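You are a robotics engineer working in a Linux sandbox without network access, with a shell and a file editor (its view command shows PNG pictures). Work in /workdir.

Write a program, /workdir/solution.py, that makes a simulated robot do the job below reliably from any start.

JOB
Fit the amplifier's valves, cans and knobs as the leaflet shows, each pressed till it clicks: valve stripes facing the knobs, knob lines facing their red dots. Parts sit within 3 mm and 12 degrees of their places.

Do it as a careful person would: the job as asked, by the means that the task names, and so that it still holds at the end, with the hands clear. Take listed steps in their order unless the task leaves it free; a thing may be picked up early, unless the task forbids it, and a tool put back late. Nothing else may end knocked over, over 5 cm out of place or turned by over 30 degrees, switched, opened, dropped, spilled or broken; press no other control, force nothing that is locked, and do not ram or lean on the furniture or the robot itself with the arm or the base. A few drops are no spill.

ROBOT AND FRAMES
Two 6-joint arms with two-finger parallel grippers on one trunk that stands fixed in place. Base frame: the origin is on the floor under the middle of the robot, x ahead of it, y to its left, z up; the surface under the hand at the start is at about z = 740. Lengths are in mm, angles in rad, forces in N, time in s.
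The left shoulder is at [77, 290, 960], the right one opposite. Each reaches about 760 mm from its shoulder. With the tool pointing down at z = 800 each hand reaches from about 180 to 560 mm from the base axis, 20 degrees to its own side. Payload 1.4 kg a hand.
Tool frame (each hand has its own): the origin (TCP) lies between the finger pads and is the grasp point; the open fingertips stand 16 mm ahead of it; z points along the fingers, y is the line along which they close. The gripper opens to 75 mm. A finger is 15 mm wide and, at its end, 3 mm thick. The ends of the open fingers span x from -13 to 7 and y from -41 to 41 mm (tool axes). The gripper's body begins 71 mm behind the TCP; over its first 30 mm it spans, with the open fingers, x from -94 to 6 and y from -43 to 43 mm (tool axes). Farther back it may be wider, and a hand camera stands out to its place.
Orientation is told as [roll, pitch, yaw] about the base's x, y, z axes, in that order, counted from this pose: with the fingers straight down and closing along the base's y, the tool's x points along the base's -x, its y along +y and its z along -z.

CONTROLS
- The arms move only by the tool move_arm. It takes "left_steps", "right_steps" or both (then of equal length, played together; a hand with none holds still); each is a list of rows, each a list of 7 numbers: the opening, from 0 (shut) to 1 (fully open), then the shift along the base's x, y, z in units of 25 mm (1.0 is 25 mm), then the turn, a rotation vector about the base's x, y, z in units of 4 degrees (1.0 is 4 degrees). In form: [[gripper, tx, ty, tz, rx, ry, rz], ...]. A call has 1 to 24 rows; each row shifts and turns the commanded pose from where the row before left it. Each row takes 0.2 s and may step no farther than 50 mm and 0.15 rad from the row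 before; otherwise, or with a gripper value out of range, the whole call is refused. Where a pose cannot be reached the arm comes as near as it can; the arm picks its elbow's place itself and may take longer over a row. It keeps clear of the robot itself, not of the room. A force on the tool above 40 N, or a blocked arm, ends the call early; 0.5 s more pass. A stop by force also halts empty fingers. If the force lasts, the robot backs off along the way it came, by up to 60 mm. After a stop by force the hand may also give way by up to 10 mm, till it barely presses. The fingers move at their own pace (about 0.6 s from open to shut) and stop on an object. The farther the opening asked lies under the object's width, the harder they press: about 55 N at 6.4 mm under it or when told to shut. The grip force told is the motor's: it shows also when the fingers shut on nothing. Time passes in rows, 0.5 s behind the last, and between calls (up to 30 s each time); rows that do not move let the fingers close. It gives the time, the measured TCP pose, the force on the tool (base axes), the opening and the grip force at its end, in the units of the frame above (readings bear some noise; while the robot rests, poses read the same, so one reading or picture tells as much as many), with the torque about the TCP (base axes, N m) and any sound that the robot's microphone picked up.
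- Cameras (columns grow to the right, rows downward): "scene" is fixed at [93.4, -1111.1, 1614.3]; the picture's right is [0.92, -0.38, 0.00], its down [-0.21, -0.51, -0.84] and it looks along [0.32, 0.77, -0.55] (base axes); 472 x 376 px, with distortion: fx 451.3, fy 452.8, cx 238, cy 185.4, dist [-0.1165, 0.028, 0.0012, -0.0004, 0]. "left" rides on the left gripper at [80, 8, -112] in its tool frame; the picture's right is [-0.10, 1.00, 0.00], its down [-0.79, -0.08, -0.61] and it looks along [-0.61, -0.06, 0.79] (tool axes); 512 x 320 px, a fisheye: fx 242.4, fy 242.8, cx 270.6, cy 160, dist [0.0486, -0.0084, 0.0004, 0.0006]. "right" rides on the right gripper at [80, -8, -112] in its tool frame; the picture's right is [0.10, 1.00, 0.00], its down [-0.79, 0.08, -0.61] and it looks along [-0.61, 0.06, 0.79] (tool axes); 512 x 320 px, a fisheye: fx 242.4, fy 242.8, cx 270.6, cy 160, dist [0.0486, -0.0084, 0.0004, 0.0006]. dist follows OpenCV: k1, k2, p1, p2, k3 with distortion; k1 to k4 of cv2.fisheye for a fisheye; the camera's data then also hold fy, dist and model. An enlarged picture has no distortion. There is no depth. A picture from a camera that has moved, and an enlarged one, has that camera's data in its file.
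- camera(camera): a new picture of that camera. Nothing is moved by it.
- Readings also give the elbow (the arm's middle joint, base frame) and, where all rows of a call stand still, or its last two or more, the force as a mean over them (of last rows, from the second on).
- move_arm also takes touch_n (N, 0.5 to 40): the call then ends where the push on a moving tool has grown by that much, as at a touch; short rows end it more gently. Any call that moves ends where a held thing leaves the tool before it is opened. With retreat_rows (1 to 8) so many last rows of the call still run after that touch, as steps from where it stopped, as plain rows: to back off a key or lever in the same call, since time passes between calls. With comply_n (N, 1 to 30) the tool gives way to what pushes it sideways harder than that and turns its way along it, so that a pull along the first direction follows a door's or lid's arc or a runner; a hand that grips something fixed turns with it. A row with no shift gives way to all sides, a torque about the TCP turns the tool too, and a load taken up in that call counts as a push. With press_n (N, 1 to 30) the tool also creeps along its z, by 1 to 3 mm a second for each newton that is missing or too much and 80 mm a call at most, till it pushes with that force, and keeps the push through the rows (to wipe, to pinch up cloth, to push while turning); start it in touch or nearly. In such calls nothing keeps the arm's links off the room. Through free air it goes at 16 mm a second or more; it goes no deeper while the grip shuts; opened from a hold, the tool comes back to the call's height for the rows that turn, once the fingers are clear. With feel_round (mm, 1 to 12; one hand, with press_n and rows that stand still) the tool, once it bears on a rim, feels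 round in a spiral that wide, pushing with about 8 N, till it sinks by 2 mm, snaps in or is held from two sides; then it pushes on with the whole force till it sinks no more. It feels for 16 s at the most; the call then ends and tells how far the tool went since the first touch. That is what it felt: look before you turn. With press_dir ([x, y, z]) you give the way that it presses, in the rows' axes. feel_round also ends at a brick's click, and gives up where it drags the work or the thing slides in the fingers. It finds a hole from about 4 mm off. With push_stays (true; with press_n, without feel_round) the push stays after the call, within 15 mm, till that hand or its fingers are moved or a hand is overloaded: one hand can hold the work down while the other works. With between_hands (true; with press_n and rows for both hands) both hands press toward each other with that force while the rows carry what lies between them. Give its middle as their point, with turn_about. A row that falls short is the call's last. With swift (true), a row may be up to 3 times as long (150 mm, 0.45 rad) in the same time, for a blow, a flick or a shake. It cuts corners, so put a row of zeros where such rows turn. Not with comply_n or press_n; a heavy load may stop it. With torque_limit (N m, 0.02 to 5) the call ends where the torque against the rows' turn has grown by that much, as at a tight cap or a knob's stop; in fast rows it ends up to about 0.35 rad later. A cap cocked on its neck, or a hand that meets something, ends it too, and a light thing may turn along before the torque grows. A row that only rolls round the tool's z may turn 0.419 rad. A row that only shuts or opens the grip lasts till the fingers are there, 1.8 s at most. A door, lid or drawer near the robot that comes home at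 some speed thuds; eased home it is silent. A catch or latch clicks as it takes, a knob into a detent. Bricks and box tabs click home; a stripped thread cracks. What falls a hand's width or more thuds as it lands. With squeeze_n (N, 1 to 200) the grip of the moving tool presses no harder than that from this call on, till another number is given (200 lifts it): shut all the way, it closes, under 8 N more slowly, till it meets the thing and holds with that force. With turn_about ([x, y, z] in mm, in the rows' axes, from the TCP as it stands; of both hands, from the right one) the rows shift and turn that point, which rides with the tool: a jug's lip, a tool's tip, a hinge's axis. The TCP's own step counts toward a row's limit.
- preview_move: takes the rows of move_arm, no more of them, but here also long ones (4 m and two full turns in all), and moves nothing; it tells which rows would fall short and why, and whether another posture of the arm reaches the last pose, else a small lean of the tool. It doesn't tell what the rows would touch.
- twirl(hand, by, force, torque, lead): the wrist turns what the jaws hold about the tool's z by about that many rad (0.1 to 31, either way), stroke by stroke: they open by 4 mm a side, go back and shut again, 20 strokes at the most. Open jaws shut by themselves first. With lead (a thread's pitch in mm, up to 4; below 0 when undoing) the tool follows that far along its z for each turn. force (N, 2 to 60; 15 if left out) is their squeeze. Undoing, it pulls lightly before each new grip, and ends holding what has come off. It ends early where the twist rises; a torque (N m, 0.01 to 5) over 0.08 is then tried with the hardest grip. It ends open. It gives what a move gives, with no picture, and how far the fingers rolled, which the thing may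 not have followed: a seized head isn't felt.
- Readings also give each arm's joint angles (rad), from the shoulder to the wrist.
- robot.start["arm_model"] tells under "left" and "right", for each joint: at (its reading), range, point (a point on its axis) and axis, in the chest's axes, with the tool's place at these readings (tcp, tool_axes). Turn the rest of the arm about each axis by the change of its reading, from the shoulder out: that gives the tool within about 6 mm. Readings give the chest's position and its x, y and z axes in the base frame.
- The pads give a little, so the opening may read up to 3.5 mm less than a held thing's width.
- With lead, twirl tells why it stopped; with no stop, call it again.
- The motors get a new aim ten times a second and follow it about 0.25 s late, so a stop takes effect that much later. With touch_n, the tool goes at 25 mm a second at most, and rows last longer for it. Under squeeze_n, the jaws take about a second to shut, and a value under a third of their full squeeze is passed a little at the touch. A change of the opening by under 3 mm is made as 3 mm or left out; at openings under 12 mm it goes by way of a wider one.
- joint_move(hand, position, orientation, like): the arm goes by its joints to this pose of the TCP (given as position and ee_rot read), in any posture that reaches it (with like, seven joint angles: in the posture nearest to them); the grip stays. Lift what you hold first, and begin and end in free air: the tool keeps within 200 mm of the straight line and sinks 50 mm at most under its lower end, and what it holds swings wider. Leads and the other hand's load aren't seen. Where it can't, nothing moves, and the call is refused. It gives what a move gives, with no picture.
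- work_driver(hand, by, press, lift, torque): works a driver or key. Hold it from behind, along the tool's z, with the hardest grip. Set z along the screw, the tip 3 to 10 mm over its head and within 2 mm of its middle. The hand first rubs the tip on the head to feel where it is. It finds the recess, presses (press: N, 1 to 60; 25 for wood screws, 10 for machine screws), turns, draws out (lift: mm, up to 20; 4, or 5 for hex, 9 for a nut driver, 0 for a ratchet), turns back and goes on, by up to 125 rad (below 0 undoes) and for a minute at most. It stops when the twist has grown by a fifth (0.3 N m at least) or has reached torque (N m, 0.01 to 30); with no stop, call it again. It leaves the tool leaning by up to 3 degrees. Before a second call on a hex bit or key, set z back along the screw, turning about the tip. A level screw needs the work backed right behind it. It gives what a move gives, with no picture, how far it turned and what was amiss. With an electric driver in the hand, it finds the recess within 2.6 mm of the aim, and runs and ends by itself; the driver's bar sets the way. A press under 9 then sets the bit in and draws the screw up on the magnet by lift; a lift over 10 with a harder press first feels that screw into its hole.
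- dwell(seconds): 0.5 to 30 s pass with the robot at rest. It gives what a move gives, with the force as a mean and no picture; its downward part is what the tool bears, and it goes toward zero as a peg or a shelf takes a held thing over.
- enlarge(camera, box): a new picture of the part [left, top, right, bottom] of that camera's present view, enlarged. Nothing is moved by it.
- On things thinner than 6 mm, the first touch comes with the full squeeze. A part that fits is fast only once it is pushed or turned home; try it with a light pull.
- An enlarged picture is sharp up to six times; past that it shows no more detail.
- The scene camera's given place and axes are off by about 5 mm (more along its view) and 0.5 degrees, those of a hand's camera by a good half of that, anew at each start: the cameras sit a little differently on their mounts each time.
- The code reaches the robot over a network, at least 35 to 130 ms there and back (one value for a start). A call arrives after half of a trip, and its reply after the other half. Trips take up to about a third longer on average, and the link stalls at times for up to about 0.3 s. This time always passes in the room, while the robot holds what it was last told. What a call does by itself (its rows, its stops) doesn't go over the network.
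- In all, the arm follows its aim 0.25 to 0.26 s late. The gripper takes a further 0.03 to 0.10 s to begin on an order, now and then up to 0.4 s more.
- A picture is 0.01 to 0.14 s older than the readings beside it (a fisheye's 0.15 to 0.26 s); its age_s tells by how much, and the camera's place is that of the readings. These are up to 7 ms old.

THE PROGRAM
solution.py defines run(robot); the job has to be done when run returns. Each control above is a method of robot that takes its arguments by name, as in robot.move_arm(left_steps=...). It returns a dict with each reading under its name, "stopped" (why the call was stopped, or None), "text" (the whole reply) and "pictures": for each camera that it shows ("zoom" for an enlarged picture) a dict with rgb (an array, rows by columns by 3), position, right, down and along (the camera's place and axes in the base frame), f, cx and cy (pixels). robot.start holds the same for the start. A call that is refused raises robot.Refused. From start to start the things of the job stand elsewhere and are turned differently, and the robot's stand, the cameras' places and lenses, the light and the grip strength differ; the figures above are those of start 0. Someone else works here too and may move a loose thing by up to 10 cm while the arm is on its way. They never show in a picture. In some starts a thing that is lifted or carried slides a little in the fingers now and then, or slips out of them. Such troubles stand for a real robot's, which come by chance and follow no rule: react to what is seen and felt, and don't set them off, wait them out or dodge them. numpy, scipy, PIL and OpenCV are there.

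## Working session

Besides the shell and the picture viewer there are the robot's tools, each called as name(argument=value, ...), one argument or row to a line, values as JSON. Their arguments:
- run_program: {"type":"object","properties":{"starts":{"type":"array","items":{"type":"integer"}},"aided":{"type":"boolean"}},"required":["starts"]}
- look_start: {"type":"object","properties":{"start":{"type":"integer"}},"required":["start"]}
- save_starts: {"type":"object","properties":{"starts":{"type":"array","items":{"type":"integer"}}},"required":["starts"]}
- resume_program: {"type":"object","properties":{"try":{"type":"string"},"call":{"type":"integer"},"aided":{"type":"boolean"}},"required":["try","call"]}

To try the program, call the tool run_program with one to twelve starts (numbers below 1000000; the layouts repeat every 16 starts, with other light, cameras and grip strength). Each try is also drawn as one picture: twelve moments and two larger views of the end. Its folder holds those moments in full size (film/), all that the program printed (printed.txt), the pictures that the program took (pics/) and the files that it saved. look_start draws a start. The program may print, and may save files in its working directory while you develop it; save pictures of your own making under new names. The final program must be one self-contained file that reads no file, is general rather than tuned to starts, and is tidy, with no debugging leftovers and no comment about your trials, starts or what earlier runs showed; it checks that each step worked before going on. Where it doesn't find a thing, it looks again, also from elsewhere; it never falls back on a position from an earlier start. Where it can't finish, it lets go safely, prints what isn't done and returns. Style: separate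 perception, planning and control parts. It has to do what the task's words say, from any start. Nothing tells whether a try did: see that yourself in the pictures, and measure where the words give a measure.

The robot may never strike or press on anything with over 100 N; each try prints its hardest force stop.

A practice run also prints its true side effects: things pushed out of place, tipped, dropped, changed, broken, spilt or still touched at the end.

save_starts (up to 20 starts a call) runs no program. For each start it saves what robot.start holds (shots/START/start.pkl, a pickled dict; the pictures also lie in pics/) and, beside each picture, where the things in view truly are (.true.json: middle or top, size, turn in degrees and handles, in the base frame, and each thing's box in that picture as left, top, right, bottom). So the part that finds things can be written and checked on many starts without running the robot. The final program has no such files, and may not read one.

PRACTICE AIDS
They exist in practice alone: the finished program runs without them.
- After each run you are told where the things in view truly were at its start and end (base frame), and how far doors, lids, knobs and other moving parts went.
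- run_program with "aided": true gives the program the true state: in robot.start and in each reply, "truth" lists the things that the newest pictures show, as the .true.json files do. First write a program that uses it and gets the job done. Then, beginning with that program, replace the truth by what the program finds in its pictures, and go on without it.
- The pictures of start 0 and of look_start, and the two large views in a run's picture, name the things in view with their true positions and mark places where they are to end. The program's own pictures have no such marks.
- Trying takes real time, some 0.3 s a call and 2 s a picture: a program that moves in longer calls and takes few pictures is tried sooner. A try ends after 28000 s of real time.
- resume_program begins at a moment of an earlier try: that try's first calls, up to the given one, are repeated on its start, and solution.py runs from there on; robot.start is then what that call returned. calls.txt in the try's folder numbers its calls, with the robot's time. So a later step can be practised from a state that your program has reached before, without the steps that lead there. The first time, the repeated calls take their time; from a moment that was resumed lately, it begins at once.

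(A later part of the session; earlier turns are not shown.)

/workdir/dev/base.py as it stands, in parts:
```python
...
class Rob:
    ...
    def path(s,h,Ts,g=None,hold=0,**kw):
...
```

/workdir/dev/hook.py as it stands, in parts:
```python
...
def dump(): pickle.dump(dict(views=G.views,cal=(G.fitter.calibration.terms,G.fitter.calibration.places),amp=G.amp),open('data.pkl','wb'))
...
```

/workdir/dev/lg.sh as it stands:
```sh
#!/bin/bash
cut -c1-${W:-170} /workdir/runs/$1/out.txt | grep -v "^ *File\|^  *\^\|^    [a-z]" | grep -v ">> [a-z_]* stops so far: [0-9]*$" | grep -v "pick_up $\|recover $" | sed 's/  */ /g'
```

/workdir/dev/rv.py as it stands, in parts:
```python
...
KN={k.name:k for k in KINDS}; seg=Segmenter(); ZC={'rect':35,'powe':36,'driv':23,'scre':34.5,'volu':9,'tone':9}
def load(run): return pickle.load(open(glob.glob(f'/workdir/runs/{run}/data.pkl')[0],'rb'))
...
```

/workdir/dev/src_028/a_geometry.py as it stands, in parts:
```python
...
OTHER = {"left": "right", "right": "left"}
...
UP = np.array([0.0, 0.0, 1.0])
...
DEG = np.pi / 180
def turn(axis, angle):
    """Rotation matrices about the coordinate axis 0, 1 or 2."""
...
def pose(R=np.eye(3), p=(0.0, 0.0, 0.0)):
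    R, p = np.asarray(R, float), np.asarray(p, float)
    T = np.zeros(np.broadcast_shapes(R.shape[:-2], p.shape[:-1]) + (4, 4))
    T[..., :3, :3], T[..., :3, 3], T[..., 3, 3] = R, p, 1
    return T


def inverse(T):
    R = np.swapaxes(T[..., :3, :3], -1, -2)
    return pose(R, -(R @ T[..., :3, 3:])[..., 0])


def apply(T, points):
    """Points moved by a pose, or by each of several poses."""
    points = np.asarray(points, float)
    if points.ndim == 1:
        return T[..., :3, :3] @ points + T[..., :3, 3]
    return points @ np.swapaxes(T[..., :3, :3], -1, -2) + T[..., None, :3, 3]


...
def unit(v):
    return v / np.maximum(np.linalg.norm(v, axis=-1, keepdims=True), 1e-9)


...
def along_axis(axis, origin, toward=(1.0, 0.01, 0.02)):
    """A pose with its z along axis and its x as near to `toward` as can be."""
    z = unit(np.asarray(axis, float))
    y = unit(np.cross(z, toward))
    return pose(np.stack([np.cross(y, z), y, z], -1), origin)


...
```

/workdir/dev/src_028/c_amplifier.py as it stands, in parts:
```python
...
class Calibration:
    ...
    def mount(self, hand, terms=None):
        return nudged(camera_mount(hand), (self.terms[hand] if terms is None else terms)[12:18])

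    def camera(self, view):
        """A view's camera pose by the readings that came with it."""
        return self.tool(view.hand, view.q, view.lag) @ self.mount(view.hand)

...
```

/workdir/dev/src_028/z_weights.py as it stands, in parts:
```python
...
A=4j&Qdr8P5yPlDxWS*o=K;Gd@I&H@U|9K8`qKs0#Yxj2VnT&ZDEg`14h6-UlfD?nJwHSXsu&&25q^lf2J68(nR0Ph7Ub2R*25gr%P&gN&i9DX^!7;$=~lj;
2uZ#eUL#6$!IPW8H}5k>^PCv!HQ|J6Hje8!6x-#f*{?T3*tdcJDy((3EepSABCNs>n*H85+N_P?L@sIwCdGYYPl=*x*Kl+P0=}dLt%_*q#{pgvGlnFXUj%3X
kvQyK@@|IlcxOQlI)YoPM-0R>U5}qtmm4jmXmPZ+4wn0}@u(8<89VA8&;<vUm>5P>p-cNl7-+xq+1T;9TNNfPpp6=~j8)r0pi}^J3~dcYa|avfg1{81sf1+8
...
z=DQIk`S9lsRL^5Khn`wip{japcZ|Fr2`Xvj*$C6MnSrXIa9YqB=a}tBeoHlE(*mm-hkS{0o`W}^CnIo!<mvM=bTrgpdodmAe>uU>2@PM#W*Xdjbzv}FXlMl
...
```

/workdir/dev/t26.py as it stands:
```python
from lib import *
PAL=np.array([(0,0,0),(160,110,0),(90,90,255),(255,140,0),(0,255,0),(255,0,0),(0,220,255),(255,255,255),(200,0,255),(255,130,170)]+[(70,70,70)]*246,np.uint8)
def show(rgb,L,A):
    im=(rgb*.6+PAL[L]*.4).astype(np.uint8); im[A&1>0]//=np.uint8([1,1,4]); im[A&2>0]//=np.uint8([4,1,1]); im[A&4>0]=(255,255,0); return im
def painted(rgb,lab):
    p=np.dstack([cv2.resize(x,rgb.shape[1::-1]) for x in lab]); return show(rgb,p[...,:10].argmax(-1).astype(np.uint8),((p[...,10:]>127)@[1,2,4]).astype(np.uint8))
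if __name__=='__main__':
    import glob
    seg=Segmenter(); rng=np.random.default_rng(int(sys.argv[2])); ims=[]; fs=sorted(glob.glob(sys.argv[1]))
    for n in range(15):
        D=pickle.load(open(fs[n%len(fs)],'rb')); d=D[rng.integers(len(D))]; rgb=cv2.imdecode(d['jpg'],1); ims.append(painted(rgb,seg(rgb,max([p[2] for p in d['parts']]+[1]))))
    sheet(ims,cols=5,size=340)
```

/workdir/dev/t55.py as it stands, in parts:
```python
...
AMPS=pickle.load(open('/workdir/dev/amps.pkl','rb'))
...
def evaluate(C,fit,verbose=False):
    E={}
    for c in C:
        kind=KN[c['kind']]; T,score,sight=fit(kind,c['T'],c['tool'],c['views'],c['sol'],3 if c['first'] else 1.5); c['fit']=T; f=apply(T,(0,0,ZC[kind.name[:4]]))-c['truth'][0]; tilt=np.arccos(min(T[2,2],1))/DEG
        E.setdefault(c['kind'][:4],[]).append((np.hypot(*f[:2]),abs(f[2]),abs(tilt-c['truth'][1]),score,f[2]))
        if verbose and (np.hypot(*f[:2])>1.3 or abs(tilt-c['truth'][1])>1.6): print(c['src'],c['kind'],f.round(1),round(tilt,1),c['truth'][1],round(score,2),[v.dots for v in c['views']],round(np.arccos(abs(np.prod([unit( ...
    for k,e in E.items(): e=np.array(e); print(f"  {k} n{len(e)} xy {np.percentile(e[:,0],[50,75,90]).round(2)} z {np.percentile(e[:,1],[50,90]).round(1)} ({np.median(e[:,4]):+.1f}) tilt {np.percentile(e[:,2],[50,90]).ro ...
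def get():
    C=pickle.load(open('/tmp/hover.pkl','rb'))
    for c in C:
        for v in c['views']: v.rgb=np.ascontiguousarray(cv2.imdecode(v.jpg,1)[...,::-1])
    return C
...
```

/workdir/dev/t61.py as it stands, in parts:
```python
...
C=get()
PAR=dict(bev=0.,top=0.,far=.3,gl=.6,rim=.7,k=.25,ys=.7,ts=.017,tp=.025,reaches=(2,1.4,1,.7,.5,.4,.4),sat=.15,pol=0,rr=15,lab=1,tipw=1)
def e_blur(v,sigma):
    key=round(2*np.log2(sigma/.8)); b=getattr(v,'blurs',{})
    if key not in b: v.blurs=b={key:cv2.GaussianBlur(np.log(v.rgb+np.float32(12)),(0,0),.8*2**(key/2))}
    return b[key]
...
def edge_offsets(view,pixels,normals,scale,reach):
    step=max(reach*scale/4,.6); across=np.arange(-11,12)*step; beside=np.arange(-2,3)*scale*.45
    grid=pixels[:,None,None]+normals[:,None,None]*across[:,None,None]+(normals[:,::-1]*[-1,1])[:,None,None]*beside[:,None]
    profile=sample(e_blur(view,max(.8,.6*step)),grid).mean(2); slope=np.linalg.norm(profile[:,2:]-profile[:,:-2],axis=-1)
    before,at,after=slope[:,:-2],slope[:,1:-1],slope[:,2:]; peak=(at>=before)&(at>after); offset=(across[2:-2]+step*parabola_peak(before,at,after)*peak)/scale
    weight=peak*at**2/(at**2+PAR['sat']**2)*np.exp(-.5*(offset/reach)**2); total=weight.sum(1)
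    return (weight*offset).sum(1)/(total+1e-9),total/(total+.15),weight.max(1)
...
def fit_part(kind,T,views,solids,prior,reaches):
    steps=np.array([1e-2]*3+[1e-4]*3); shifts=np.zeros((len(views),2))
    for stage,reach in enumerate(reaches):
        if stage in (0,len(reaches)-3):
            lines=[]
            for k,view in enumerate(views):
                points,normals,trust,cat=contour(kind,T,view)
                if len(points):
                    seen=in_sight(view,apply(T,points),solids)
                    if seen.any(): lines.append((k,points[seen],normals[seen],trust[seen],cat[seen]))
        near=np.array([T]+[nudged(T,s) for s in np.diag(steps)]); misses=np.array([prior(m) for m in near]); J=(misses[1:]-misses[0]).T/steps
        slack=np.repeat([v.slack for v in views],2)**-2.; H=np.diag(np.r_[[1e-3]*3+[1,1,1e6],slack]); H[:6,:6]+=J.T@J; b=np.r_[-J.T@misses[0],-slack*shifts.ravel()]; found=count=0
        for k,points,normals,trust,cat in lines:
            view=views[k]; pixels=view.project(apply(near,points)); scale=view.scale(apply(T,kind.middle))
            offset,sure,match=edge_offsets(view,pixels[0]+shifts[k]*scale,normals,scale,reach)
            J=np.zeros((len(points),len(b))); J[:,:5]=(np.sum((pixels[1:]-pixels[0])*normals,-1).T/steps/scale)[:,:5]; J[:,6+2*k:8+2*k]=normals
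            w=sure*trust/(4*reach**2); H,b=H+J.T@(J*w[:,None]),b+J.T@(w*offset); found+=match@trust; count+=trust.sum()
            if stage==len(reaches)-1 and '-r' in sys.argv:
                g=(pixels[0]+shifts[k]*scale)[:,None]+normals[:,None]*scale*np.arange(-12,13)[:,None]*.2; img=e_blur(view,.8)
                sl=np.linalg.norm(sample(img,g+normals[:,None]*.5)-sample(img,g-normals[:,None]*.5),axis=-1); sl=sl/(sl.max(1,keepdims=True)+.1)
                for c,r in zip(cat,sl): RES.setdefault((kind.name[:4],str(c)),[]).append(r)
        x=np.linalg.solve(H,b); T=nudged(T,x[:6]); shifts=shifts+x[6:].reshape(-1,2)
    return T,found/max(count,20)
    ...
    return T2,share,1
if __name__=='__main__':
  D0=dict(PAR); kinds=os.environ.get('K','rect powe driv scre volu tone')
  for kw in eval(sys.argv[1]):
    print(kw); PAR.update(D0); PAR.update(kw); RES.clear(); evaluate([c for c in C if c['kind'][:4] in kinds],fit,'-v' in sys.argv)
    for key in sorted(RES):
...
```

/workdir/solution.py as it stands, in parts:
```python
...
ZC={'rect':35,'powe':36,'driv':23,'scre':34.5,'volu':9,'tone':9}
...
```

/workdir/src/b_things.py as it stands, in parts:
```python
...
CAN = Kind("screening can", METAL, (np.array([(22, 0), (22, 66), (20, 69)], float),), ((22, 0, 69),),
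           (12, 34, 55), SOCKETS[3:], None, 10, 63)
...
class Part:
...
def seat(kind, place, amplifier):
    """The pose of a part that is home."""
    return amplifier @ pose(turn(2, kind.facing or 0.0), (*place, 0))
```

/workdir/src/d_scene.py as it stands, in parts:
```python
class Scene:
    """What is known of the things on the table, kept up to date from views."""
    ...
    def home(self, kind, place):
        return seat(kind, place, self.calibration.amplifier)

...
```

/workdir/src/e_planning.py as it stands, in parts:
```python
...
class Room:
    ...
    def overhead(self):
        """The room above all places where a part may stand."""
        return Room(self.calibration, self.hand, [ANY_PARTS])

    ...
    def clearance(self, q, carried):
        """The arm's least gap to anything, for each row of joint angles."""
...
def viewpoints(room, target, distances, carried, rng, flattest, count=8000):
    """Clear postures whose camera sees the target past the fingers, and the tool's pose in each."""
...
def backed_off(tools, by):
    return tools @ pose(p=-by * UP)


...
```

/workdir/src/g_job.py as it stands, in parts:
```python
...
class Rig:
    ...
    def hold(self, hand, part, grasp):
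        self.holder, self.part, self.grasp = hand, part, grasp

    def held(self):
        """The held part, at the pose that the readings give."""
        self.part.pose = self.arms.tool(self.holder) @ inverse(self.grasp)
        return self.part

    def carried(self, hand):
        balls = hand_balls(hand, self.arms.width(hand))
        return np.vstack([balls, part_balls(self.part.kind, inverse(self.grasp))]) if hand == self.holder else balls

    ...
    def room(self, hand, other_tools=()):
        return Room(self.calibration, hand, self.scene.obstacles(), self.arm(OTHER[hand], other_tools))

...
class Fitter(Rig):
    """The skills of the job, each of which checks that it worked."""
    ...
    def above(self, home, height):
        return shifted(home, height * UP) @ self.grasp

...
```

```bash
cd /workdir/dev; python - <<'E'
s=open('t61.py').read()
s=s.replace("cv2.GaussianBlur(np.log(v.rgb+np.float32(12)),(0,0),.8*2**(key/2))","cv2.GaussianBlur(np.log(v.rgb+np.float32(12)) if PAR['log'] else np.float32(v.rgb),(0,0),.8*2**(key/2))")
s=s.replace("grid).mean(2); slope","grid).mean(2); profile=profile if PAR['log'] else profile/(profile.mean(1,keepdims=True)+12); slope")
s=s.replace("PAR=dict(","PAR=dict(log=0,sw=.2,")
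s=s.replace("shifts=np.zeros((len(views),2))","shifts=np.zeros((len(views),3))")
s=s.replace("slack=np.repeat([v.slack for v in views],2)**-2.","slack=np.ravel([(v.slack,v.slack,PAR['sw']) for v in views])**-2.")
s=s.replace("pixels[0]+shifts[k]*scale","pixels[0]+(shifts[k,:2]+normals*shifts[k,2])*scale")
s=s.replace("J[:,6+2*k:8+2*k]=normals","J[:,6+3*k:8+3*k]=normals; J[:,8+3*k]=1").replace("x[6:].reshape(-1,2)","x[6:].reshape(-1,3)")
open('t61.py','w').write(s)
s=open('t55.py').read()
s=s.replace("score,f[2]))","score,*f))").replace("({np.median(e[:,4]):+.1f})","{np.median(e[:,4:],0).round(1)}")
open('t55.py','w').write(s)
E
python t61.py "[dict(log=1,sw=.001),dict(sw=.001),dict(),dict(far=0),dict(far=0,rim=0),dict(far=0,rim=0,gl=.3)]"
python - <<'E'
from t55 import *
for p in sorted(glob.glob('/workdir/runs/030_*/data.pkl')):
    D=pickle.load(open(p,'rb')); A=min(AMPS.values(),key=lambda A:np.linalg.norm(A-D['amp'])); e={}
    for d in D['views']:
        for t in d['truth'] or []:
            for k,pl in d['fitted']:
                f=apply(seat(KN[k],pl,A),(0,0,ZC[k[:4]]))-t['centre']
                if k==t['name'] and np.linalg.norm(f)<3: e[k,pl]=f
    if e: print(p[-11:-9],len(e),np.mean(list(e.values()),0),end=' | ')
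E
```

```text
{'log': 1, 'sw': 0.001}
  rect n25 xy [1.67 2.03 2.27] z [0.4 1.4] [ 1.2 -0.2  0.1] tilt [0.5 2.1] score [0.43 0.54]
  powe n52 xy [1.22 1.86 3.25] z [0.5 1.9] [ 0.7 -0.2  0.1] tilt [0.7 2.4] score [0.49 0.55]
  driv n44 xy [0.7  1.28 1.54] z [0.5 0.9] [ 0.5 -0.3  0.5] tilt [0.4 1.1] score [0.51 0.56]
  scre n38 xy [0.67 1.02 1.23] z [0.4 1.2] [ 0.2 -0.2 -0.3] tilt [0.3 0.7] score [0.49 0.61]
  volu n10 xy [1.12 1.36 1.49] z [0.5 2.1] [ 0.7 -0.8 -0.5] tilt [0.4 1.5] score [0.63 0.7 ]
  tone n20 xy [0.91 1.04 1.18] z [0.7 2.1] [ 0.6 -0.3 -0.6] tilt [1.4 2.8] score [0.6  0.69]
{'sw': 0.001}
  rect n25 xy [1.6  1.84 2.2 ] z [0.4 1.4] [ 1.2 -0.2  0. ] tilt [0.3 2.3] score [0.42 0.54]
  powe n52 xy [1.19 1.78 3.41] z [0.5 2. ] [ 0.7 -0.2  0. ] tilt [0.6 2.4] score [0.49 0.56]
  driv n44 xy [0.7  1.25 1.53] z [0.5 0.9] [ 0.5 -0.2  0.5] tilt [0.4 1.1] score [0.51 0.57]
  scre n38 xy [0.7  1.03 1.24] z [0.3 1.2] [ 0.2 -0.2 -0.3] tilt [0.3 0.7] score [0.5 0.6]
  volu n10 xy [1.02 1.24 1.38] z [0.4 1.9] [ 0.7 -0.7 -0.4] tilt [0.4 1.2] score [0.62 0.7 ]
  tone n20 xy [0.92 1.05 1.08] z [0.7 1.9] [ 0.6 -0.3 -0.6] tilt [1.1 2.7] score [0.6  0.68]
{}
  rect n25 xy [1.57 1.77 2.09] z [0.4 1.4] [ 1.1 -0.2 -0. ] tilt [0.4 2.2] score [0.43 0.55]
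  powe n52 xy [1.17 1.71 3.56] z [0.4 1.8] [ 0.6 -0.2  0.1] tilt [0.6 2.3] score [0.51 0.57]
  driv n44 xy [0.65 1.17 1.51] z [0.5 0.9] [ 0.4 -0.2  0.5] tilt [0.4 0.9] score [0.51 0.58]
  scre n38 xy [0.78 1.05 1.21] z [0.4 1.2] [ 0.2 -0.2 -0.3] tilt [0.4 0.6] score [0.53 0.63]
  volu n10 xy [0.85 1.15 1.24] z [0.4 1.7] [ 0.6 -0.6 -0.2] tilt [0.5 1.4] score [0.67 0.73]
  tone n20 xy [0.89 1.   1.08] z [0.6 1.3] [ 0.5 -0.3 -0.5] tilt [1.  2.6] score [0.62 0.7 ]
{'far': 0}
  rect n25 xy [1.47 1.82 2.14] z [0.4 1.3] [ 1.1 -0.2  0. ] tilt [0.3 2.2] score [0.45 0.58]
  powe n52 xy [1.17 1.72 3.5 ] z [0.4 1.7] [ 0.6 -0.1  0.1] tilt [0.5 2.3] score [0.54 0.6 ]
  driv n44 xy [0.63 1.14 1.5 ] z [0.5 0.9] [ 0.5 -0.2  0.5] tilt [0.4 0.8] score [0.53 0.61]
  scre n38 xy [0.78 1.05 1.21] z [0.4 1.2] [ 0.2 -0.2 -0.3] tilt [0.4 0.6] score [0.53 0.63]
  volu n10 xy [0.85 1.15 1.24] z [0.4 1.7] [ 0.6 -0.6 -0.2] tilt [0.5 1.4] score [0.67 0.73]
  tone n20 xy [0.89 1.   1.08] z [0.6 1.3] [ 0.5 -0.3 -0.5] tilt [1.  2.6] score [0.62 0.7 ]
{'far': 0, 'rim': 0}
  rect n25 xy [1.47 1.81 2.2 ] z [0.3 1.5] [ 1.  -0.1 -0.1] tilt [0.2 1.7] score [0.46 0.62]
  powe n52 xy [1.03 1.65 2.76] z [0.4 1.8] [ 0.5 -0.1  0.1] tilt [0.7 2.1] score [0.56 0.63]
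  driv n44 xy [0.65 1.02 1.39] z [0.3 0.7] [ 0.4 -0.2  0.3] tilt [0.5 1. ] score [0.59 0.67]
  scre n38 xy [0.83 1.03 1.18] z [0.4 1.1] [ 0.2 -0.2 -0.3] tilt [0.4 1. ] score [0.54 0.63]
  volu n10 xy [0.88 1.18 1.22] z [0.4 1.7] [ 0.7 -0.6 -0.4] tilt [0.4 1.5] score [0.72 0.8 ]
  tone n20 xy [0.82 0.98 1.06] z [0.6 1.2] [ 0.6 -0.3 -0.6] tilt [1.1 2.6] score [0.71 0.8 ]
{'far': 0, 'rim': 0, 'gl': 0.3}
  rect n25 xy [1.39 1.83 2.28] z [0.4 1.6] [ 1.  -0.2 -0. ] tilt [0.4 1.6] score [0.47 0.62]
  powe n52 xy [0.98 1.68 2.92] z [0.4 2. ] [ 0.5 -0.1  0.2] tilt [0.6 2.2] score [0.57 0.65]
  driv n44 xy [0.6  1.02 1.39] z [0.4 0.7] [ 0.4 -0.2  0.4] tilt [0.6 1. ] score [0.6  0.68]
  scre n38 xy [0.83 1.03 1.18] z [0.4 1.1] [ 0.2 -0.2 -0.3] tilt [0.4 1. ] score [0.54 0.63]
  volu n10 xy [0.88 1.18 1.22] z [0.4 1.7] [ 0.7 -0.6 -0.4] tilt [0.4 1.5] score [0.72 0.8 ]
  tone n20 xy [0.82 0.98 1.06] z [0.6 1.2] [ 0.6 -0.3 -0.6] tilt [1.1 2.6] score [0.71 0.8 ]
64 5 [-0.01 -0.54  0.  ] | 65 10 [ 0.39 -0.41 -0.1 ] | 66 7 [-0.06 -0.31 -0.14] | 67 5 [-0.1   0.84  0.  ] | 68 10 [ 0.26 -0.41 -0.1 ] | 69 7 [-0.13 -0.47 -0.14] | 70 5 [0.55 0.   0.  ] | 72 10 [ 0.85 -0.37 -0.1 ] | 73 2 [0.67 0.59 0.  ] | 74 10 [ 0.3   0.02 -0.1 ] | 75 10 [ 0.3  -0.47 -0.1 ] | 
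```

```bash
cd /workdir/dev; python - <<'E'
from t55 import *
C=pickle.load(open('/tmp/hover.pkl','rb')); R={}
for p in sorted(glob.glob('/workdir/runs/030_*/data.pkl')):
    D=pickle.load(open(p,'rb')); A=min(AMPS.values(),key=lambda A:np.linalg.norm(A-D['amp'])); e={}
    for d in D['views']:
        for t in d['truth'] or []:
            for k,pl in d['fitted']:
                f=apply(seat(KN[k],pl,A),(0,0,ZC[k[:4]]))-t['centre']
                if k==t['name'] and np.linalg.norm(f)<3: e[k,pl]=f
    if len(e)>1:
        m=np.mean(list(e.values()),0)*[1,1,0]
        for k,f in e.items(): R.setdefault(k,[]).append((f-m)@A[:3,:3])
        for c in C:
            if c['src'][0]==p[-11:-9]: c['truth']=(c['truth'][0]+m,c['truth'][1])
for k,f in R.items(): print(k,len(f),np.mean(f,0),np.std(f,0))
pickle.dump(C,open('/tmp/hover.pkl','wb'))
s=open('t61.py').read()
s=s.replace("if c['kind'][:4] in kinds]","if c['kind'][:4] in kinds and angle(c)>float(os.environ.get('ANG',-1))]").replace("if __name__=='__main__':","def angle(c): return np.arccos(min(1,abs(np.prod([unit(v.camera[:3,3]-c['T'][:3,3]) for v in c['views']],0).sum())))/DEG\nif __name__=='__main__':")
open('t61.py','w').write(s)
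E
ANG=38 python t61.py "[dict(far=0,rim=0),dict(far=0),dict(far=0,rim=0,sw=.5),dict(far=0,rim=0,tp=.05),dict(far=0,rim=0,lab=0),dict(far=0,rim=0,k=1)]"
```

```text
('rectifier valve', (0, 62)) 11 [-0.01  0.09  0.  ] [0.27 0.18 0.  ]
('power valve', (108, -4)) 11 [ 0.03 -0.08  0.  ] [0.21 0.19 0.  ]
('power valve', (-108, -4)) 10 [-0.01 -0.02  0.  ] [0.22 0.35 0.  ]
('driver valve', (-40, -6)) 10 [-0.04 -0.02  0.  ] [0.22 0.24 0.  ]
('driver valve', (40, -6)) 10 [ 0.04 -0.01  0.  ] [0.28 0.26 0.  ]
('screening can', (-40, -6)) 7 [-0.12 -0.04 -0.5 ] [0.22 0.22 0.  ]
('screening can', (40, -6)) 7 [ 0.18 -0.07 -0.5 ] [0.2  0.27 0.  ]
('volume knob', (0, -68)) 5 [-0.06  0.24  0.  ] [0.32 0.15 0.  ]
('tone knob', (-82, -70)) 5 [ 0.13 -0.01  0.  ] [0.18 0.28 0.  ]
('tone knob', (82, -70)) 5 [-0.16 -0.01  0.  ] [0.21 0.22 0.  ]
{'far': 0, 'rim': 0}
  rect n18 xy [0.63 0.91 1.53] z [0.3 1.3] [ 0.4 -0.1  0. ] tilt [0.2 2.1] score [0.44 0.63]
  driv n38 xy [0.52 0.64 0.77] z [0.3 0.7] [0.2 0.1 0.3] tilt [0.6 1.1] score [0.59 0.66]
  scre n37 xy [0.55 0.84 1.28] z [0.4 1.1] [ 0.1  0.  -0.3] tilt [0.4 0.9] score [0.54 0.63]
  powe n27 xy [0.53 0.84 1.13] z [0.3 1. ] [-0.  -0.   0.3] tilt [0.5 0.9] score [0.57 0.67]
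  volu n4 xy [0.34 0.36 0.37] z [0.1 0.4] [ 0.1  0.2 -0. ] tilt [0.3 0.5] score [0.73 0.79]
  tone n16 xy [0.47 0.68 0.74] z [0.6 0.9] [ 0.1  0.  -0.6] tilt [1.6 2.9] score [0.7  0.78]
{'far': 0}
  rect n18 xy [0.72 1.14 1.42] z [0.3 1.2] [ 0.5 -0.1  0.1] tilt [0.3 2.6] score [0.44 0.59]
  driv n38 xy [0.52 0.7  0.89] z [0.5 0.9] [0.2 0.1 0.5] tilt [0.4 0.9] score [0.52 0.6 ]
  scre n37 xy [0.55 0.79 1.34] z [0.4 1. ] [ 0.   0.1 -0.3] tilt [0.4 0.6] score [0.53 0.63]
  powe n27 xy [0.52 0.85 1.15] z [0.4 1. ] [0.1 0.1 0.4] tilt [0.4 0.9] score [0.54 0.64]
  volu n4 xy [0.3  0.31 0.32] z [0.2 0.3] [0.1 0.  0.2] tilt [0.4 0.9] score [0.68 0.74]
  tone n16 xy [0.49 0.68 0.74] z [0.6 0.9] [ 0.1  0.  -0.5] tilt [1.2 2.4] score [0.61 0.7 ]
{'far': 0, 'rim': 0, 'sw': 0.5}
  rect n18 xy [0.65 0.87 1.48] z [0.2 1.3] [ 0.4 -0.1 -0.1] tilt [0.3 2. ] score [0.44 0.63]
  driv n38 xy [0.53 0.66 0.74] z [0.3 0.6] [0.2 0.1 0.3] tilt [0.5 1. ] score [0.58 0.66]
  scre n37 xy [0.54 0.84 1.47] z [0.4 1. ] [ 0.1  0.  -0.2] tilt [0.4 0.8] score [0.53 0.63]
  powe n27 xy [0.51 0.88 1.14] z [0.3 0.9] [-0.1 -0.   0.2] tilt [0.5 1. ] score [0.56 0.67]
  volu n4 xy [0.34 0.45 0.61] z [0.1 0.4] [ 0.1  0.2 -0.1] tilt [0.4 0.5] score [0.71 0.78]
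  tone n16 xy [0.53 0.68 0.76] z [0.6 0.9] [ 0.1  0.  -0.5] tilt [1.5 2.8] score [0.7  0.79]
{'far': 0, 'rim': 0, 'tp': 0.05}
  rect n18 xy [0.62 0.93 1.4 ] z [0.3 1. ] [ 0.5 -0.1 -0. ] tilt [0.3 1.6] score [0.47 0.63]
  driv n38 xy [0.52 0.65 0.78] z [0.3 0.7] [0.2 0.1 0.3] tilt [0.5 1.1] score [0.59 0.66]
  scre n37 xy [0.55 0.84 1.18] z [0.4 1. ] [ 0.1  0.  -0.2] tilt [0.4 1. ] score [0.52 0.63]
  powe n27 xy [0.57 0.85 1.11] z [0.4 1. ] [0.  0.1 0.3] tilt [0.4 0.8] score [0.56 0.67]
  volu n4 xy [0.33 0.36 0.37] z [0.1 0.4] [ 0.1  0.2 -0. ] tilt [0.2 0.4] score [0.73 0.79]
  tone n16 xy [0.46 0.63 0.73] z [0.6 1.2] [ 0.1 -0.  -0.5] tilt [1.1 1.9] score [0.6  0.76]
{'far': 0, 'rim': 0, 'lab': 0}
  rect n18 xy [0.63 1.05 1.62] z [0.3 1.3] [ 0.4 -0.1 -0. ] tilt [0.5 2.1] score [0.35 0.63]
  driv n38 xy [0.53 0.65 0.77] z [0.3 0.7] [0.2 0.1 0.3] tilt [0.6 1. ] score [0.58 0.66]
  scre n37 xy [0.55 0.84 1.3 ] z [0.4 1.1] [ 0.1  0.  -0.3] tilt [0.4 0.9] score [0.55 0.63]
  powe n27 xy [0.61 0.87 1.15] z [0.4 1.1] [-0.  -0.   0.3] tilt [0.5 1. ] score [0.55 0.66]
  volu n4 xy [0.35 0.37 0.38] z [0.1 0.4] [ 0.1  0.2 -0. ] tilt [0.4 0.5] score [0.73 0.78]
  tone n16 xy [0.46 0.69 0.75] z [0.6 0.9] [ 0.1  0.  -0.6] tilt [1.6 2.8] score [0.69 0.78]
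{'far': 0, 'rim': 0, 'k': 1}
  rect n18 xy [0.62 0.9  1.35] z [0.3 1. ] [ 0.5 -0.1  0. ] tilt [0.2 2. ] score [0.46 0.63]
  driv n38 xy [0.52 0.64 0.77] z [0.3 0.7] [0.2 0.1 0.3] tilt [0.6 1.1] score [0.58 0.66]
  scre n37 xy [0.53 0.79 1.15] z [0.4 1.1] [ 0.1  0.  -0.1] tilt [0.4 0.9] score [0.55 0.63]
  powe n27 xy [0.53 0.83 1.12] z [0.3 1. ] [-0.  -0.1  0.3] tilt [0.5 0.9] score [0.57 0.67]
  volu n4 xy [0.34 0.36 0.37] z [0.1 0.4] [ 0.1  0.2 -0. ] tilt [0.3 0.5] score [0.73 0.79]
  tone n16 xy [0.46 0.64 0.74] z [0.6 0.9] [ 0.1  0.  -0.6] tilt [1.6 2.9] score [0.69 0.78]
```

```bash
cd /workdir; cat > dev/t62.py <<'E'
import re,glob,sys
for p in sorted(glob.glob(f'/workdir/runs/{sys.argv[1]}_*/out.txt')):
    out=[]; cur=None
    for l in open(p):
        m=re.search(r' fit (\w+) \w+ (\w+) z \[(.*?)\]',l)
        if m: z=[float(x) for x in m[3].split()]; out.append(f" {m[1][:2]}({-z[2]:.0f})")
        m=re.search(r'push: (\d+)N z (\S+)',l)
        if m and int(m[1])>10 and out: out.append(f"{m[1]}"+('*' if snap else '')+('b' if blk else '')+','); 
        if 'push:' in l or ' fit ' in l: snap=blk=False
        if 'snap' in l: snap=True
        if 'blocked' in l or 'stopped' in l: blk=True
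    s=''.join(out); s=re.sub(r'(?<=\))(\d\d,)+(?=\d\d)','..',s); print(p.split('start')[1][:4].strip('/ou'),s[:230])
E
python dev/t62.py 030; python dev/t62.py 029
```

```text
64  re(7)25*, po(10)25*, po(7) po(8) po(9)25*, dr(9)25*, dr(10)25*, sc(9)..39b,43b, sc(9)..39b,43b, sc(8) sc(8) sc(8)..39b,43b, sc(9)..39b,43b, sc(8)..39b,43b, sc(8)..39b,43b, sc(8)..39b,43b, sc(8)..35b,39b,43b, sc(8)..35,
65  re(7)25*, po(10)25*, po(9) po(9)25*, dr(7)25*, dr(7)25*, sc(9)25*, sc(9)..35b,39*b, vo(10)..30*, to(10)25*, to(10)25*,
66  re(10)25*, po(10)25*, po(7)25*, dr(10)..30*, dr(9)25*, sc(10)..39b,43*b, sc(0)..30*b,
67  re(7) re(9) re(9) re(9)25*, po(9) po(9) po(8)..30*, po(9)25*, dr(9)25*, dr(9)..30*, sc(10)..43b, sc(10)..35,
68  re(9)25*, po(9)25*, po(7)..30*b, dr(10)25*, dr(9)25*, sc(10)25*, sc(7)25*, vo(10)25*, to(5)25*, to(10)25*,
69  re(9) re(8)25*, po(7)25*, po(10)..39*, dr(9)25*, dr(8)25*, sc(8)25*, sc(3)25*,
70  re(5)25*, po(9) po(8) po(8) po(9)25*, po(9) po(9) po(9)25*, dr(9)25*, dr(7)25*,
71 
72  re(10)25*, po(10)..30*, po(7) po(8) po(7)..30*, dr(9)25*, dr(10)25*, sc(10)..30*, sc(5)25*, vo(10)..30*, to(10)25*, to(10)25*,
73  re(9)25*, po(9)..30*,
74  re(8)25*, po(8)..30*, po(10)25*, dr(9)25*, dr(10)25*, sc(10)25*, sc(9)..30*, vo(10)..35*, to(10)..30*, to(10)25*,
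75  re(9)25*, po(7)25*, po(10)25*, dr(9)25*, dr(10)25*, sc(9) sc(8)..35*b, sc(7)..30b,35b,39b,43b, sc(7) sc(7) sc(8)..30b,35b,39*b, vo(10)25*, to(9)25*, to(9)25*,
```

```bash
cd /workdir; W=200 dev/lg.sh 030_start64 | grep -v "vs edges" | grep -A22 "fit screening" | head -48;  W=200 dev/lg.sh 030_start66 | grep -v "vs edges" | grep -A20 "fit screening" | head -20
```

```text
 984 #511 fit screening can right z [ 3.3 -3.6 -8.8] cost 1.8
 999 #518 approach: anchor (139, 18)
 999 #520 fit_held: v[(140, 'r20'), (141, 'l18')] play 3 d[ 0.5 -0.3 3.6 -1.3 -0.4] score 0.91 sight 1.46 err[-0.9 -0. -0.6] tilt 1/1
 1006 #525 fit_held: v[(142, 'r16'), (143, 'l18')] play 1.5 d[-0.4 0.4 1.3 0.6 2. ] score 0.86 sight 1.50 err[-0.5 0.6 0.8] tilt 2/2
 1013 #529 let_in: True (14: z13.9 [ 0.5 -0.7]) (12: z10.8 [ 0.1 -0. ]) (3: z4.1 [-0.1 0.5]) (0: z1.4 [0.2 0.2])
 1019 #531 push: 25N z 1.1
 1022 #532 push: 30N z 3.4
 1025 #533 push: 35N z 2.0
 1025 #534 >> move_arm stopped in row 7 (right hand): the arm was blocked; the commanded pose is now the measured one
 1029 #536 push: 39N z 1.4
 1029 #537 >> move_arm stopped in row 8 (right hand): the force on the tool passed its limit at 41 N (the readings are from after the stop); the commanded pose is now the measured one
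 1033 #539 push: 43N z 1.2
 1037 #540 fit TROUBLE the screening can does not click
 1037 #540 bring_home TROUBLE the screening can does not click
 1040 #543 fit_held: v[(144, 'r20')] play 1 d[-0.9 -0.1 -3.3 0.2 -1.6] score 0.92 sight 1.00 err[-0.4 0.7 -3. ] tilt 3/1
 1040 #543 inspect: oriented True 0.09
 1040 #543 fit screening can right z [ 3.3 -3.5 -8.7] cost 1.9
 1045 #546 approach: anchor None
 1045 #547 fit_held: v[(146, 'r19')] play 3 d[-0.8 -1.1 0.1 -2. 2.6] score 0.95 sight 1.00 err[-1.7 0.9 -2.6] tilt 3/2
 1050 #550 fit_held: v[(147, 'r16')] play 1.5 d[-0.4 -0.3 0.2 -0.5 0.7] score 0.92 sight 1.00 err[-2.1 1.7 -2.5] tilt 1/2
 1058 #554 push: 6N z 8.4
 1060 #555 let_in: False (14: z13.4 [-0.3 -0.4]) (3: z5.9 [-0. 0.1]) (0: z5.9 [-0. 0.3]) (19: z17.0 [-0.6 -0.3])
 1062 #557 fit_held: v[(148, 'r15')] play 1.5 d[-0.7 -0.2 -0.5 -0.3 0.5] score 0.89 sight 1.00 err[-1.8 2.1 -3.5] tilt 1/2
 1071 #562 let_in: True (14: z14.8 [0.4 0.6]) (12: z10.0 [-1. -0.2]) (12: z10.0 [-1.8 -1.2]) (3: z5.6 [0.3 0.6]) (0: z5.4 [0.2 0.9])
 1073 #563 push: 25N z 6.2
 1076 #564 push: 30N z 7.2
 1080 #565 push: 35N z 7.6
 1080 #566 >> move_arm stopped in row 8 (right hand): the arm was blocked; the commanded pose is now the measured one
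 1083 #568 push: 39N z -3.0
 1083 #569 >> move_arm stopped in row 8 (right hand): the arm was blocked; the commanded pose is now the measured one
 1087 #571 push: 43N z -2.9
 1091 #572 fit TROUBLE the screening can does not click
 1091 #572 bring_home TROUBLE the screening can does not click
 1094 #575 fit_held: v[(149, 'r18')] play 1 d[ 0.2 0.3 -0.5 -0.2 0.2] score 0.87 sight 1.00 err[-2.1 1.6 -4.7] tilt 2/1
 1094 #575 inspect: oriented True 0.09
 1094 #575 fit screening can right z [ 3.9 -4. -8.3] cost 3.5
 1099 #578 approach: anchor None
 1099 #579 fit_held: v[(151, 'r15')] play 3 d[-0.1 -0.1 1.8 0. 0.8] score 0.85 sight 1.00 err[-2. 2.2 -2.7] tilt 1/2
 1108 #585 fit_held: v[(152, 'r15')] play 1.5 d[-0.5 -0.6 -0.3 -0.2 0.2] score 0.91 sight 1.00 err[-2.9 1.9 -2.7] tilt 0/4
 1119 #591 push: 6N z 6.6
 1121 #592 let_in: False (13: z14.8 [-0.8 0.5]) (12: z11.0 [-1. -0.1]) (11: z10.2 [-1.1 0.4]) (3: z6.3 [-0.7 0.6]) (-0: z6.1 [-0.8 0.6]) (19: z17.1 [-0.6 0.9])
 1123 #594 fit_held: v[(153, 'r14')] play 1.5 d[-0.6 -0.1 0.3 -0.5 0.4] score 0.93 sight 1.00 err[-2.6 2.1 -2.9] tilt 1/4
 1134 #600 push: 6N z 7.3
 1136 #601 let_in: False (13: z12.7 [-1.3 0.7]) (12: z9.6 [-1. -0.8]) (11: z11.1 [-0.9 1.8]) (3: z6.9 [-0.2 1.3]) (-0: z6.6 [-0.4 1.4]) (19: z18.1 [-0.4 0.4])
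 1138 #603 fit_held: v[(154, 'r15')] play 1.5 d[-0.3 -0.1 -0.2 0.1 0.5] score 0.93 sight 1.00 err[-3. 2.7 -3.1] tilt 1/4
 1149 #609 push: 6N z 6.6
 1151 #610 let_in: False (13: z11.5 [-2. 1.6]) (12: z10.5 [-1.7 1.9]) (11: z10.5 [-1.6 1.8]) (3: z6.4 [-1.8 1.8]) (-0: z6.3 [-1.8 1.8]) (19: z18.8 [-0.4 1.6])
 1152 #612 fit_held: v[(155, 'r12')] play 1.5 d[-0. 0.2 -0.5 -0. 0.8] score 0.83 sight 1.00 err[-2.4 3.3 -3.3] tilt 1/4
 895 #434 fit screening can right z [ 2.6 1.2 -9.6] cost 1.4
 912 #440 approach: anchor (116, 14)
 912 #442 fit_held: v[(117, 'r18'), (118, 'l14')] play 3 d[-1.4 0.4 0.4 4.4 -0.9] score 0.75 sight 1.74 err[-0.3 0.6 0.2] tilt 5/2
 920 #447 fit_held: v[(119, 'r22'), (120, 'l18')] play 1.5 d[-0.1 -1. 1. 1.7 -2.9] score 0.72 sight 1.57 err[-0.8 0. 1.4] tilt 3/3
 930 #450 push: 6N z 11.6
 931 #451 let_in: False (14: z13.8 [-0.3 -0.3]) (3: z10.9 [ 0.3 -0.3]) (19: z16.8 [-0.7 -0.7])
 933 #454 fit_held: v[(121, 'r22'), (122, 'l18')] play 1.5 d[-0. -0.6 -0.3 -0.9 1.5] score 0.80 sight 1.48 err[-0.6 -0.6 1.5] tilt 2/6
 940 #457 let_in: True (14: z13.2 [-0.1 0.3]) (3: z3.8 [1. 1.6]) (0: z2.9 [1.1 1.7])
 948 #459 push: 25N z 3.4
 951 #460 push: 30N z 5.0
 954 #461 push: 35N z 4.7
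 954 #462 >> move_arm stopped in row 7 (right hand): the arm was blocked; the commanded pose is now the measured one
 958 #464 push: 39N z 3.2
 958 #465 >> move_arm heard: snap | stopped in row 6 (right hand): the force on the tool passed its limit at 40 N (the readings are from after the stop); the commanded pose is now the measured o
 962 #467 push: 43N z 0.7
 965 #469 examine screening can right [ 692.5 -237.5 762.6]
 982 #476 examine: v[123, 124, 125] [ 688.7 -238.9 762.8] err[-3.1 -1.6 0.8] tilt 90/90 oriented True n=4
 992 #481 sight_in: v126 shift [ 0.1 -0.2 1.1] err[-3. -1.8 1.9] tilt 90/90
 1003 #487 grip: width 41.9 miss [-1. -0.2 -0.5]
 1005 #489 fit_held: v[(127, 'r0')] play 1 d[-2.2 3.7 -5.1 11.7 7.2] score 0.92 sight 1.00 err[-2.3 -3.3 1.6] tilt 101/97
```

```bash
cd /workdir; for s in 64 69 70 72 75; do echo == $s; sort runs/030_start$s/printed.txt | uniq -c | cut -c1-150; done; for s in 64 69 70 72; do echo == $s; W=190 dev/lg.sh 030_start$s | grep -v "vs edges" | grep -m1 -B5 "cannot reach\|cannot be fitted" | cut -c1-170; done
```

```text
== 64
      1 CAP 5
      1 Trying again: the power valve cannot be fitted as it is held.
      2 Trying again: the right arm cannot reach along its way.
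      8 Trying again: the screening can does not click.
      1 Trying again: the screening can does not go into its place.
== 69
      1 Not fitted: volume knob, tone knob, tone knob.
      1 Stopping: the volume knob does not sit in the left hand as it should.
      1 Trying again: the rectifier valve cannot be fitted as it is held.
     11 Trying again: the volume knob does not sit in the left hand as it should.
      3 Trying again: the volume knob has slid in the left hand.
== 70
      1 Not fitted: screening can, screening can, volume knob, tone knob, tone knob.
      1 Stopping: a screening can has moved.
      1 Trying again: a power valve is not where it was.
     14 Trying again: a screening can has moved.
      2 Trying again: the power valve cannot be fitted as it is held.
      2 Trying again: the power valve does not go into its place.
      1 Trying again: the right arm cannot reach along its way.
== 72
      1 All parts are fitted and have clicked home.
      1 Trying again: the left arm cannot reach along its way.
      1 Trying again: the power valve cannot be fitted as it is held.
      1 Trying again: the power valve has slid in the left hand.
== 75
      1 All parts are fitted and have clicked home.
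      1 Trying again: the screening can does not click.
      1 Trying again: the screening can does not go into its place.
      2 Trying again: the screening can does not sit in the left hand as it should.
== 64
 644 #324 push: 6N z 13.1
 646 #325 let_in: False (17: z19.6 [ 2.5 -0.4]) (16: z17.1 [ 1.6 -0.5]) (15: z14.6 [ 0.4 -1.6]) (7: z12.2 [3.3 1. ]) (23: z20.9 [-0.1 -1.5])
 648 #328 fit_held: v[(89, 'r9'), (90, 'l18')] play 1.5 d[-0.2 -0.3 -1.7 0.5 -0.1] score 0.85 sight 1.81 err[ 1.7 -2.3 -2.7] tilt 1/1 roll -5
 661 #334 push: 6N z 11.3
 662 #335 let_in: False (18: z16.4 [-0.1 -2.8]) (16: z15.3 [-0.3 -0.9]) (16: z15.1 [ 0.1 -0.7]) (7: z10.7 [2.2 1.6]) (0: z10.4 [6.7 3.1]) (23: z20.6 [ 0.6 -1.3])
 664 #336 fit TROUBLE the right arm cannot reach along its way
== 69
 222 #90 inspect: oriented True 1.00
 222 #90 fit rectifier valve left z [ 1.2 -5. -8.6] cost 2.1
 237 #96 approach: anchor (33, 30)
 237 #98 fit_held: v[(34, 'l6'), (35, 'r30')] play 3 d[ 0.1 1. 0.5 -0.1 0.3] score 0.85 sight 1.98 err[-0.4 -2.5 0.6] tilt 0/0 roll -1
 244 #104 fit_held: v[(36, 'l7'), (37, 'r30')] play 1.5 d[ 1. -0.6 -0.6 -1.3 1.4] score 0.89 sight 1.99 err[-0.6 -1.6 -0.1] tilt 2/0 roll -3
 247 #105 fit TROUBLE the rectifier valve cannot be fitted as it is held
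== 70
 689 #353 let_in: False (17: z17.1 [-0.8 2.3]) (16: z16.1 [ 0.1 -0.2]) (7: z13.7 [5.3 0.9]) (23: z20.5 [-0.8 -0.2])
 691 #356 fit_held: v[(104, 'r14'), (105, 'l25')] play 1.5 d[-0.8 0.6 -0.1 1.8 0.9] score 0.72 sight 1.88 err[ 2.5 -5.4 -0.7] tilt 2/2 roll -4
 702 #361 push: 6N z 13.7
 704 #362 let_in: False (17: z17.5 [-0.9 0.5]) (16: z16.4 [-0.2 0.7]) (15: z16.5 [-0.2 0.6]) (7: z13.4 [4.3 0.3]) (23: z20.4 [-0.5 -2.4])
 705 #365 fit_held: v[(106, 'r12'), (107, 'l25')] play 1.5 d[ 0.8 -2.3 1.1 -0.9 0.6] score 0.80 sight 1.90 err[ 2. -2.6 0.3] tilt 1/4 roll -4
 709 #366 fit TROUBLE the power valve cannot be fitted as it is held
== 72
 696 #328 push: 6N z 11.3
 698 #329 let_in: False (17: z15.5 [-1.5 0.3]) (16: z15.0 [-0.7 0.5]) (15: z15.1 [0.5 1.1]) (7: z10.8 [ 2. -1.9]) (-0: z10.3 [ 1.8 -2.4]) (23: z22.1 [-0.1 -1.1])
 699 #332 fit_held: v[(94, 'l8'), (95, 'r24')] play 1.5 d[-2.1 1.6 -1.7 0.3 -0.8] score 0.82 sight 1.85 err[ 3. 2.6 -4. ] tilt 1/5 roll -3
 714 #338 push: 6N z 9.5
 715 #339 let_in: False (17: z20.0 [2.3 1.1]) (16: z15.1 [0. 2.1]) (15: z12.8 [0.1 1.7]) (7: z9.5 [2.9 0.1]) (-0: z8.6 [ 6.2 -1.2]) (23: z20.5 [-1.8 1.1])
 717 #340 fit TROUBLE the left arm cannot reach along its way
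```

```bash
cd /workdir/dev; cat > fake.py <<'E'
from rv import *
class FakeArms:
    def __init__(s,d,cal): s.q={d['hand']:d['q'],OTHER[d['hand']]:d['other'][0]}; s.w={d['hand']:d['width'],OTHER[d['hand']]:d['other'][1]}; s.cal=cal
    def joints(s,h): return s.q[h]
    def width(s,h): return s.w[h]
    def tool(s,h): return s.cal.tool(h,s.q[h])
    def travel(s,h,path): s.q[h]=path[-1]
    follow=travel
def rig(D,i):
    d=D['views'][i]; F=Fitter.__new__(Fitter); S=F.scene=Scene(); cal=F.calibration=S.calibration; cal.terms,cal.places=D['cal']
    S.boards,S.leaflet=d['boards'],d['leaflet']; S.loose=[Part(KN[n],T) for n,T,_ in d['loose']]; S.fitted=[(KN[k],p) for k,p in d['fitted']]
    F.arms=FakeArms(d,cal); F.rng=np.random.default_rng(0); F.holder=F.part=F.grasp=None; F.shunned=[]
    if d['held']: F.hold(d['held'][0],Part(KN[d['held'][1]],np.eye(4)),d['held'][2]); F.held()
    return F
E
cat > t63.py <<'E'
from fake import *
D=load('030_start64')
for i in (138,145):
    F=rig(D,i); print(D['views'][i]['tag'],F.arms.q)
    kind=CAN; home=F.held().pose.copy(); home=along_axis(UP,apply(F.calibration.amplifier,(*min(CAN.places,key=lambda p:np.linalg.norm(apply(F.calibration.amplifier,(*p,0))-home[:3,3])),0)),home[:3,0])
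    way=[F.above(home,16),F.above(home,0),F.above(home,71),backed_off(F.above(home,0),45)]
    for k in range(3): print(len(viewpoints(F.room('left',way),home[:3,3]+50*UP,(150,330),F.carried('left'),F.rng,22)[0]),end=' ')
    print(F.calibration.joints('right',np.array(way))[1])
E
python t63.py; W=200 ./lg.sh 030_start64 | sed -n '/#543 fit screening/,+3p'
```

```text
fit/approach {'right': array([ 0.72,  0.83,  1.01,  1.31,  2.07, -1.6 ]), 'left': array([-0.5 , -0.06,  1.96,  1.18,  1.55,  0.04])}
0 0 0 [0.29 0.3  0.21 0.25]
fit/approach {'right': array([ 0.73,  0.83,  1.01,  1.31,  2.07, -1.59]), 'left': array([-0.49, -0.06,  1.95,  1.17,  1.54,  0.05])}
0 0 0 [0.3  0.31 0.22 0.26]
 1040 #543 fit screening can right z [ 3.3 -3.5 -8.7] cost 1.9
 1045 #546 approach: anchor None
 1045 #547 fit_held: v[(146, 'r19')] play 3 d[-0.8 -1.1 0.1 -2. 2.6] score 0.95 sight 1.00 err[-1.7 0.9 -2.6] tilt 3/2
 1045 #547 vs edges: foot [-2.2 0.5 -1.9] axis [ 1.1 -0.3 -0. ] 0.51
```

```bash
cd /workdir/dev; cat >> t63.py <<'E'
room=F.room('left',way); target=home[:3,3]+50*UP; rng=F.rng; count=8000; carried=F.carried('left'); print(target,F.arms.tool('right'))
for dist,fl in (((150,330),22),((150,420),22),((150,330),10)):
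    azimuth = rng.uniform(-np.pi, np.pi, count); height = rng.uniform(np.sin(fl * DEG), 1, count)
    outward = np.stack([np.cos(azimuth) * np.sqrt(1 - height**2), np.sin(azimuth) * np.sqrt(1 - height**2), height], 1)
    sight = along_axis(-outward, target + outward * rng.uniform(*dist, (count, 1)))
    aside = turn(2, rng.uniform(-np.pi, np.pi, count)) @ turn(1, rng.uniform(-0.3, 0.3, count)) @ turn(0, rng.uniform(-0.4, -0.2, count))
    tools = sight @ pose(aside) @ inverse(room.calibration.mount(room.hand)); q, margin = room.calibration.joints(room.hand, tools)
    good = np.flatnonzero((margin > 0.08) & (np.abs(q[:, 4] - np.pi / 2) < 1.1)); a=len(good); good = good[room.overhead().clearance(q[good], carried) > 16]; c=room.clearance(q[good], carried); print(a,len(good),np.sort(c)[::-1][:12], (c>20).sum())
E
python t63.py | tail -7
```

```text
[481.11 -73.24 845.  ] [[  0.6   -0.73   0.33 478.06]
 [ -0.63  -0.69  -0.36 -69.52]
 [  0.49   0.    -0.87 929.94]
 [  0.     0.     0.     1.  ]]
1007 684 [27.79 16.06 15.6   7.55  2.39  0.79 -2.76 -6.68 -7.72 -8.19 -8.47 -8.93] 1
928 610 [40.   40.   40.   40.   40.   40.   39.95 39.46 39.45 38.07 32.95 27.42] 19
1113 688 [29.21 21.97 21.85 20.44 15.42 12.49  8.77  8.11  6.01  2.42  1.89  0.11] 4
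```

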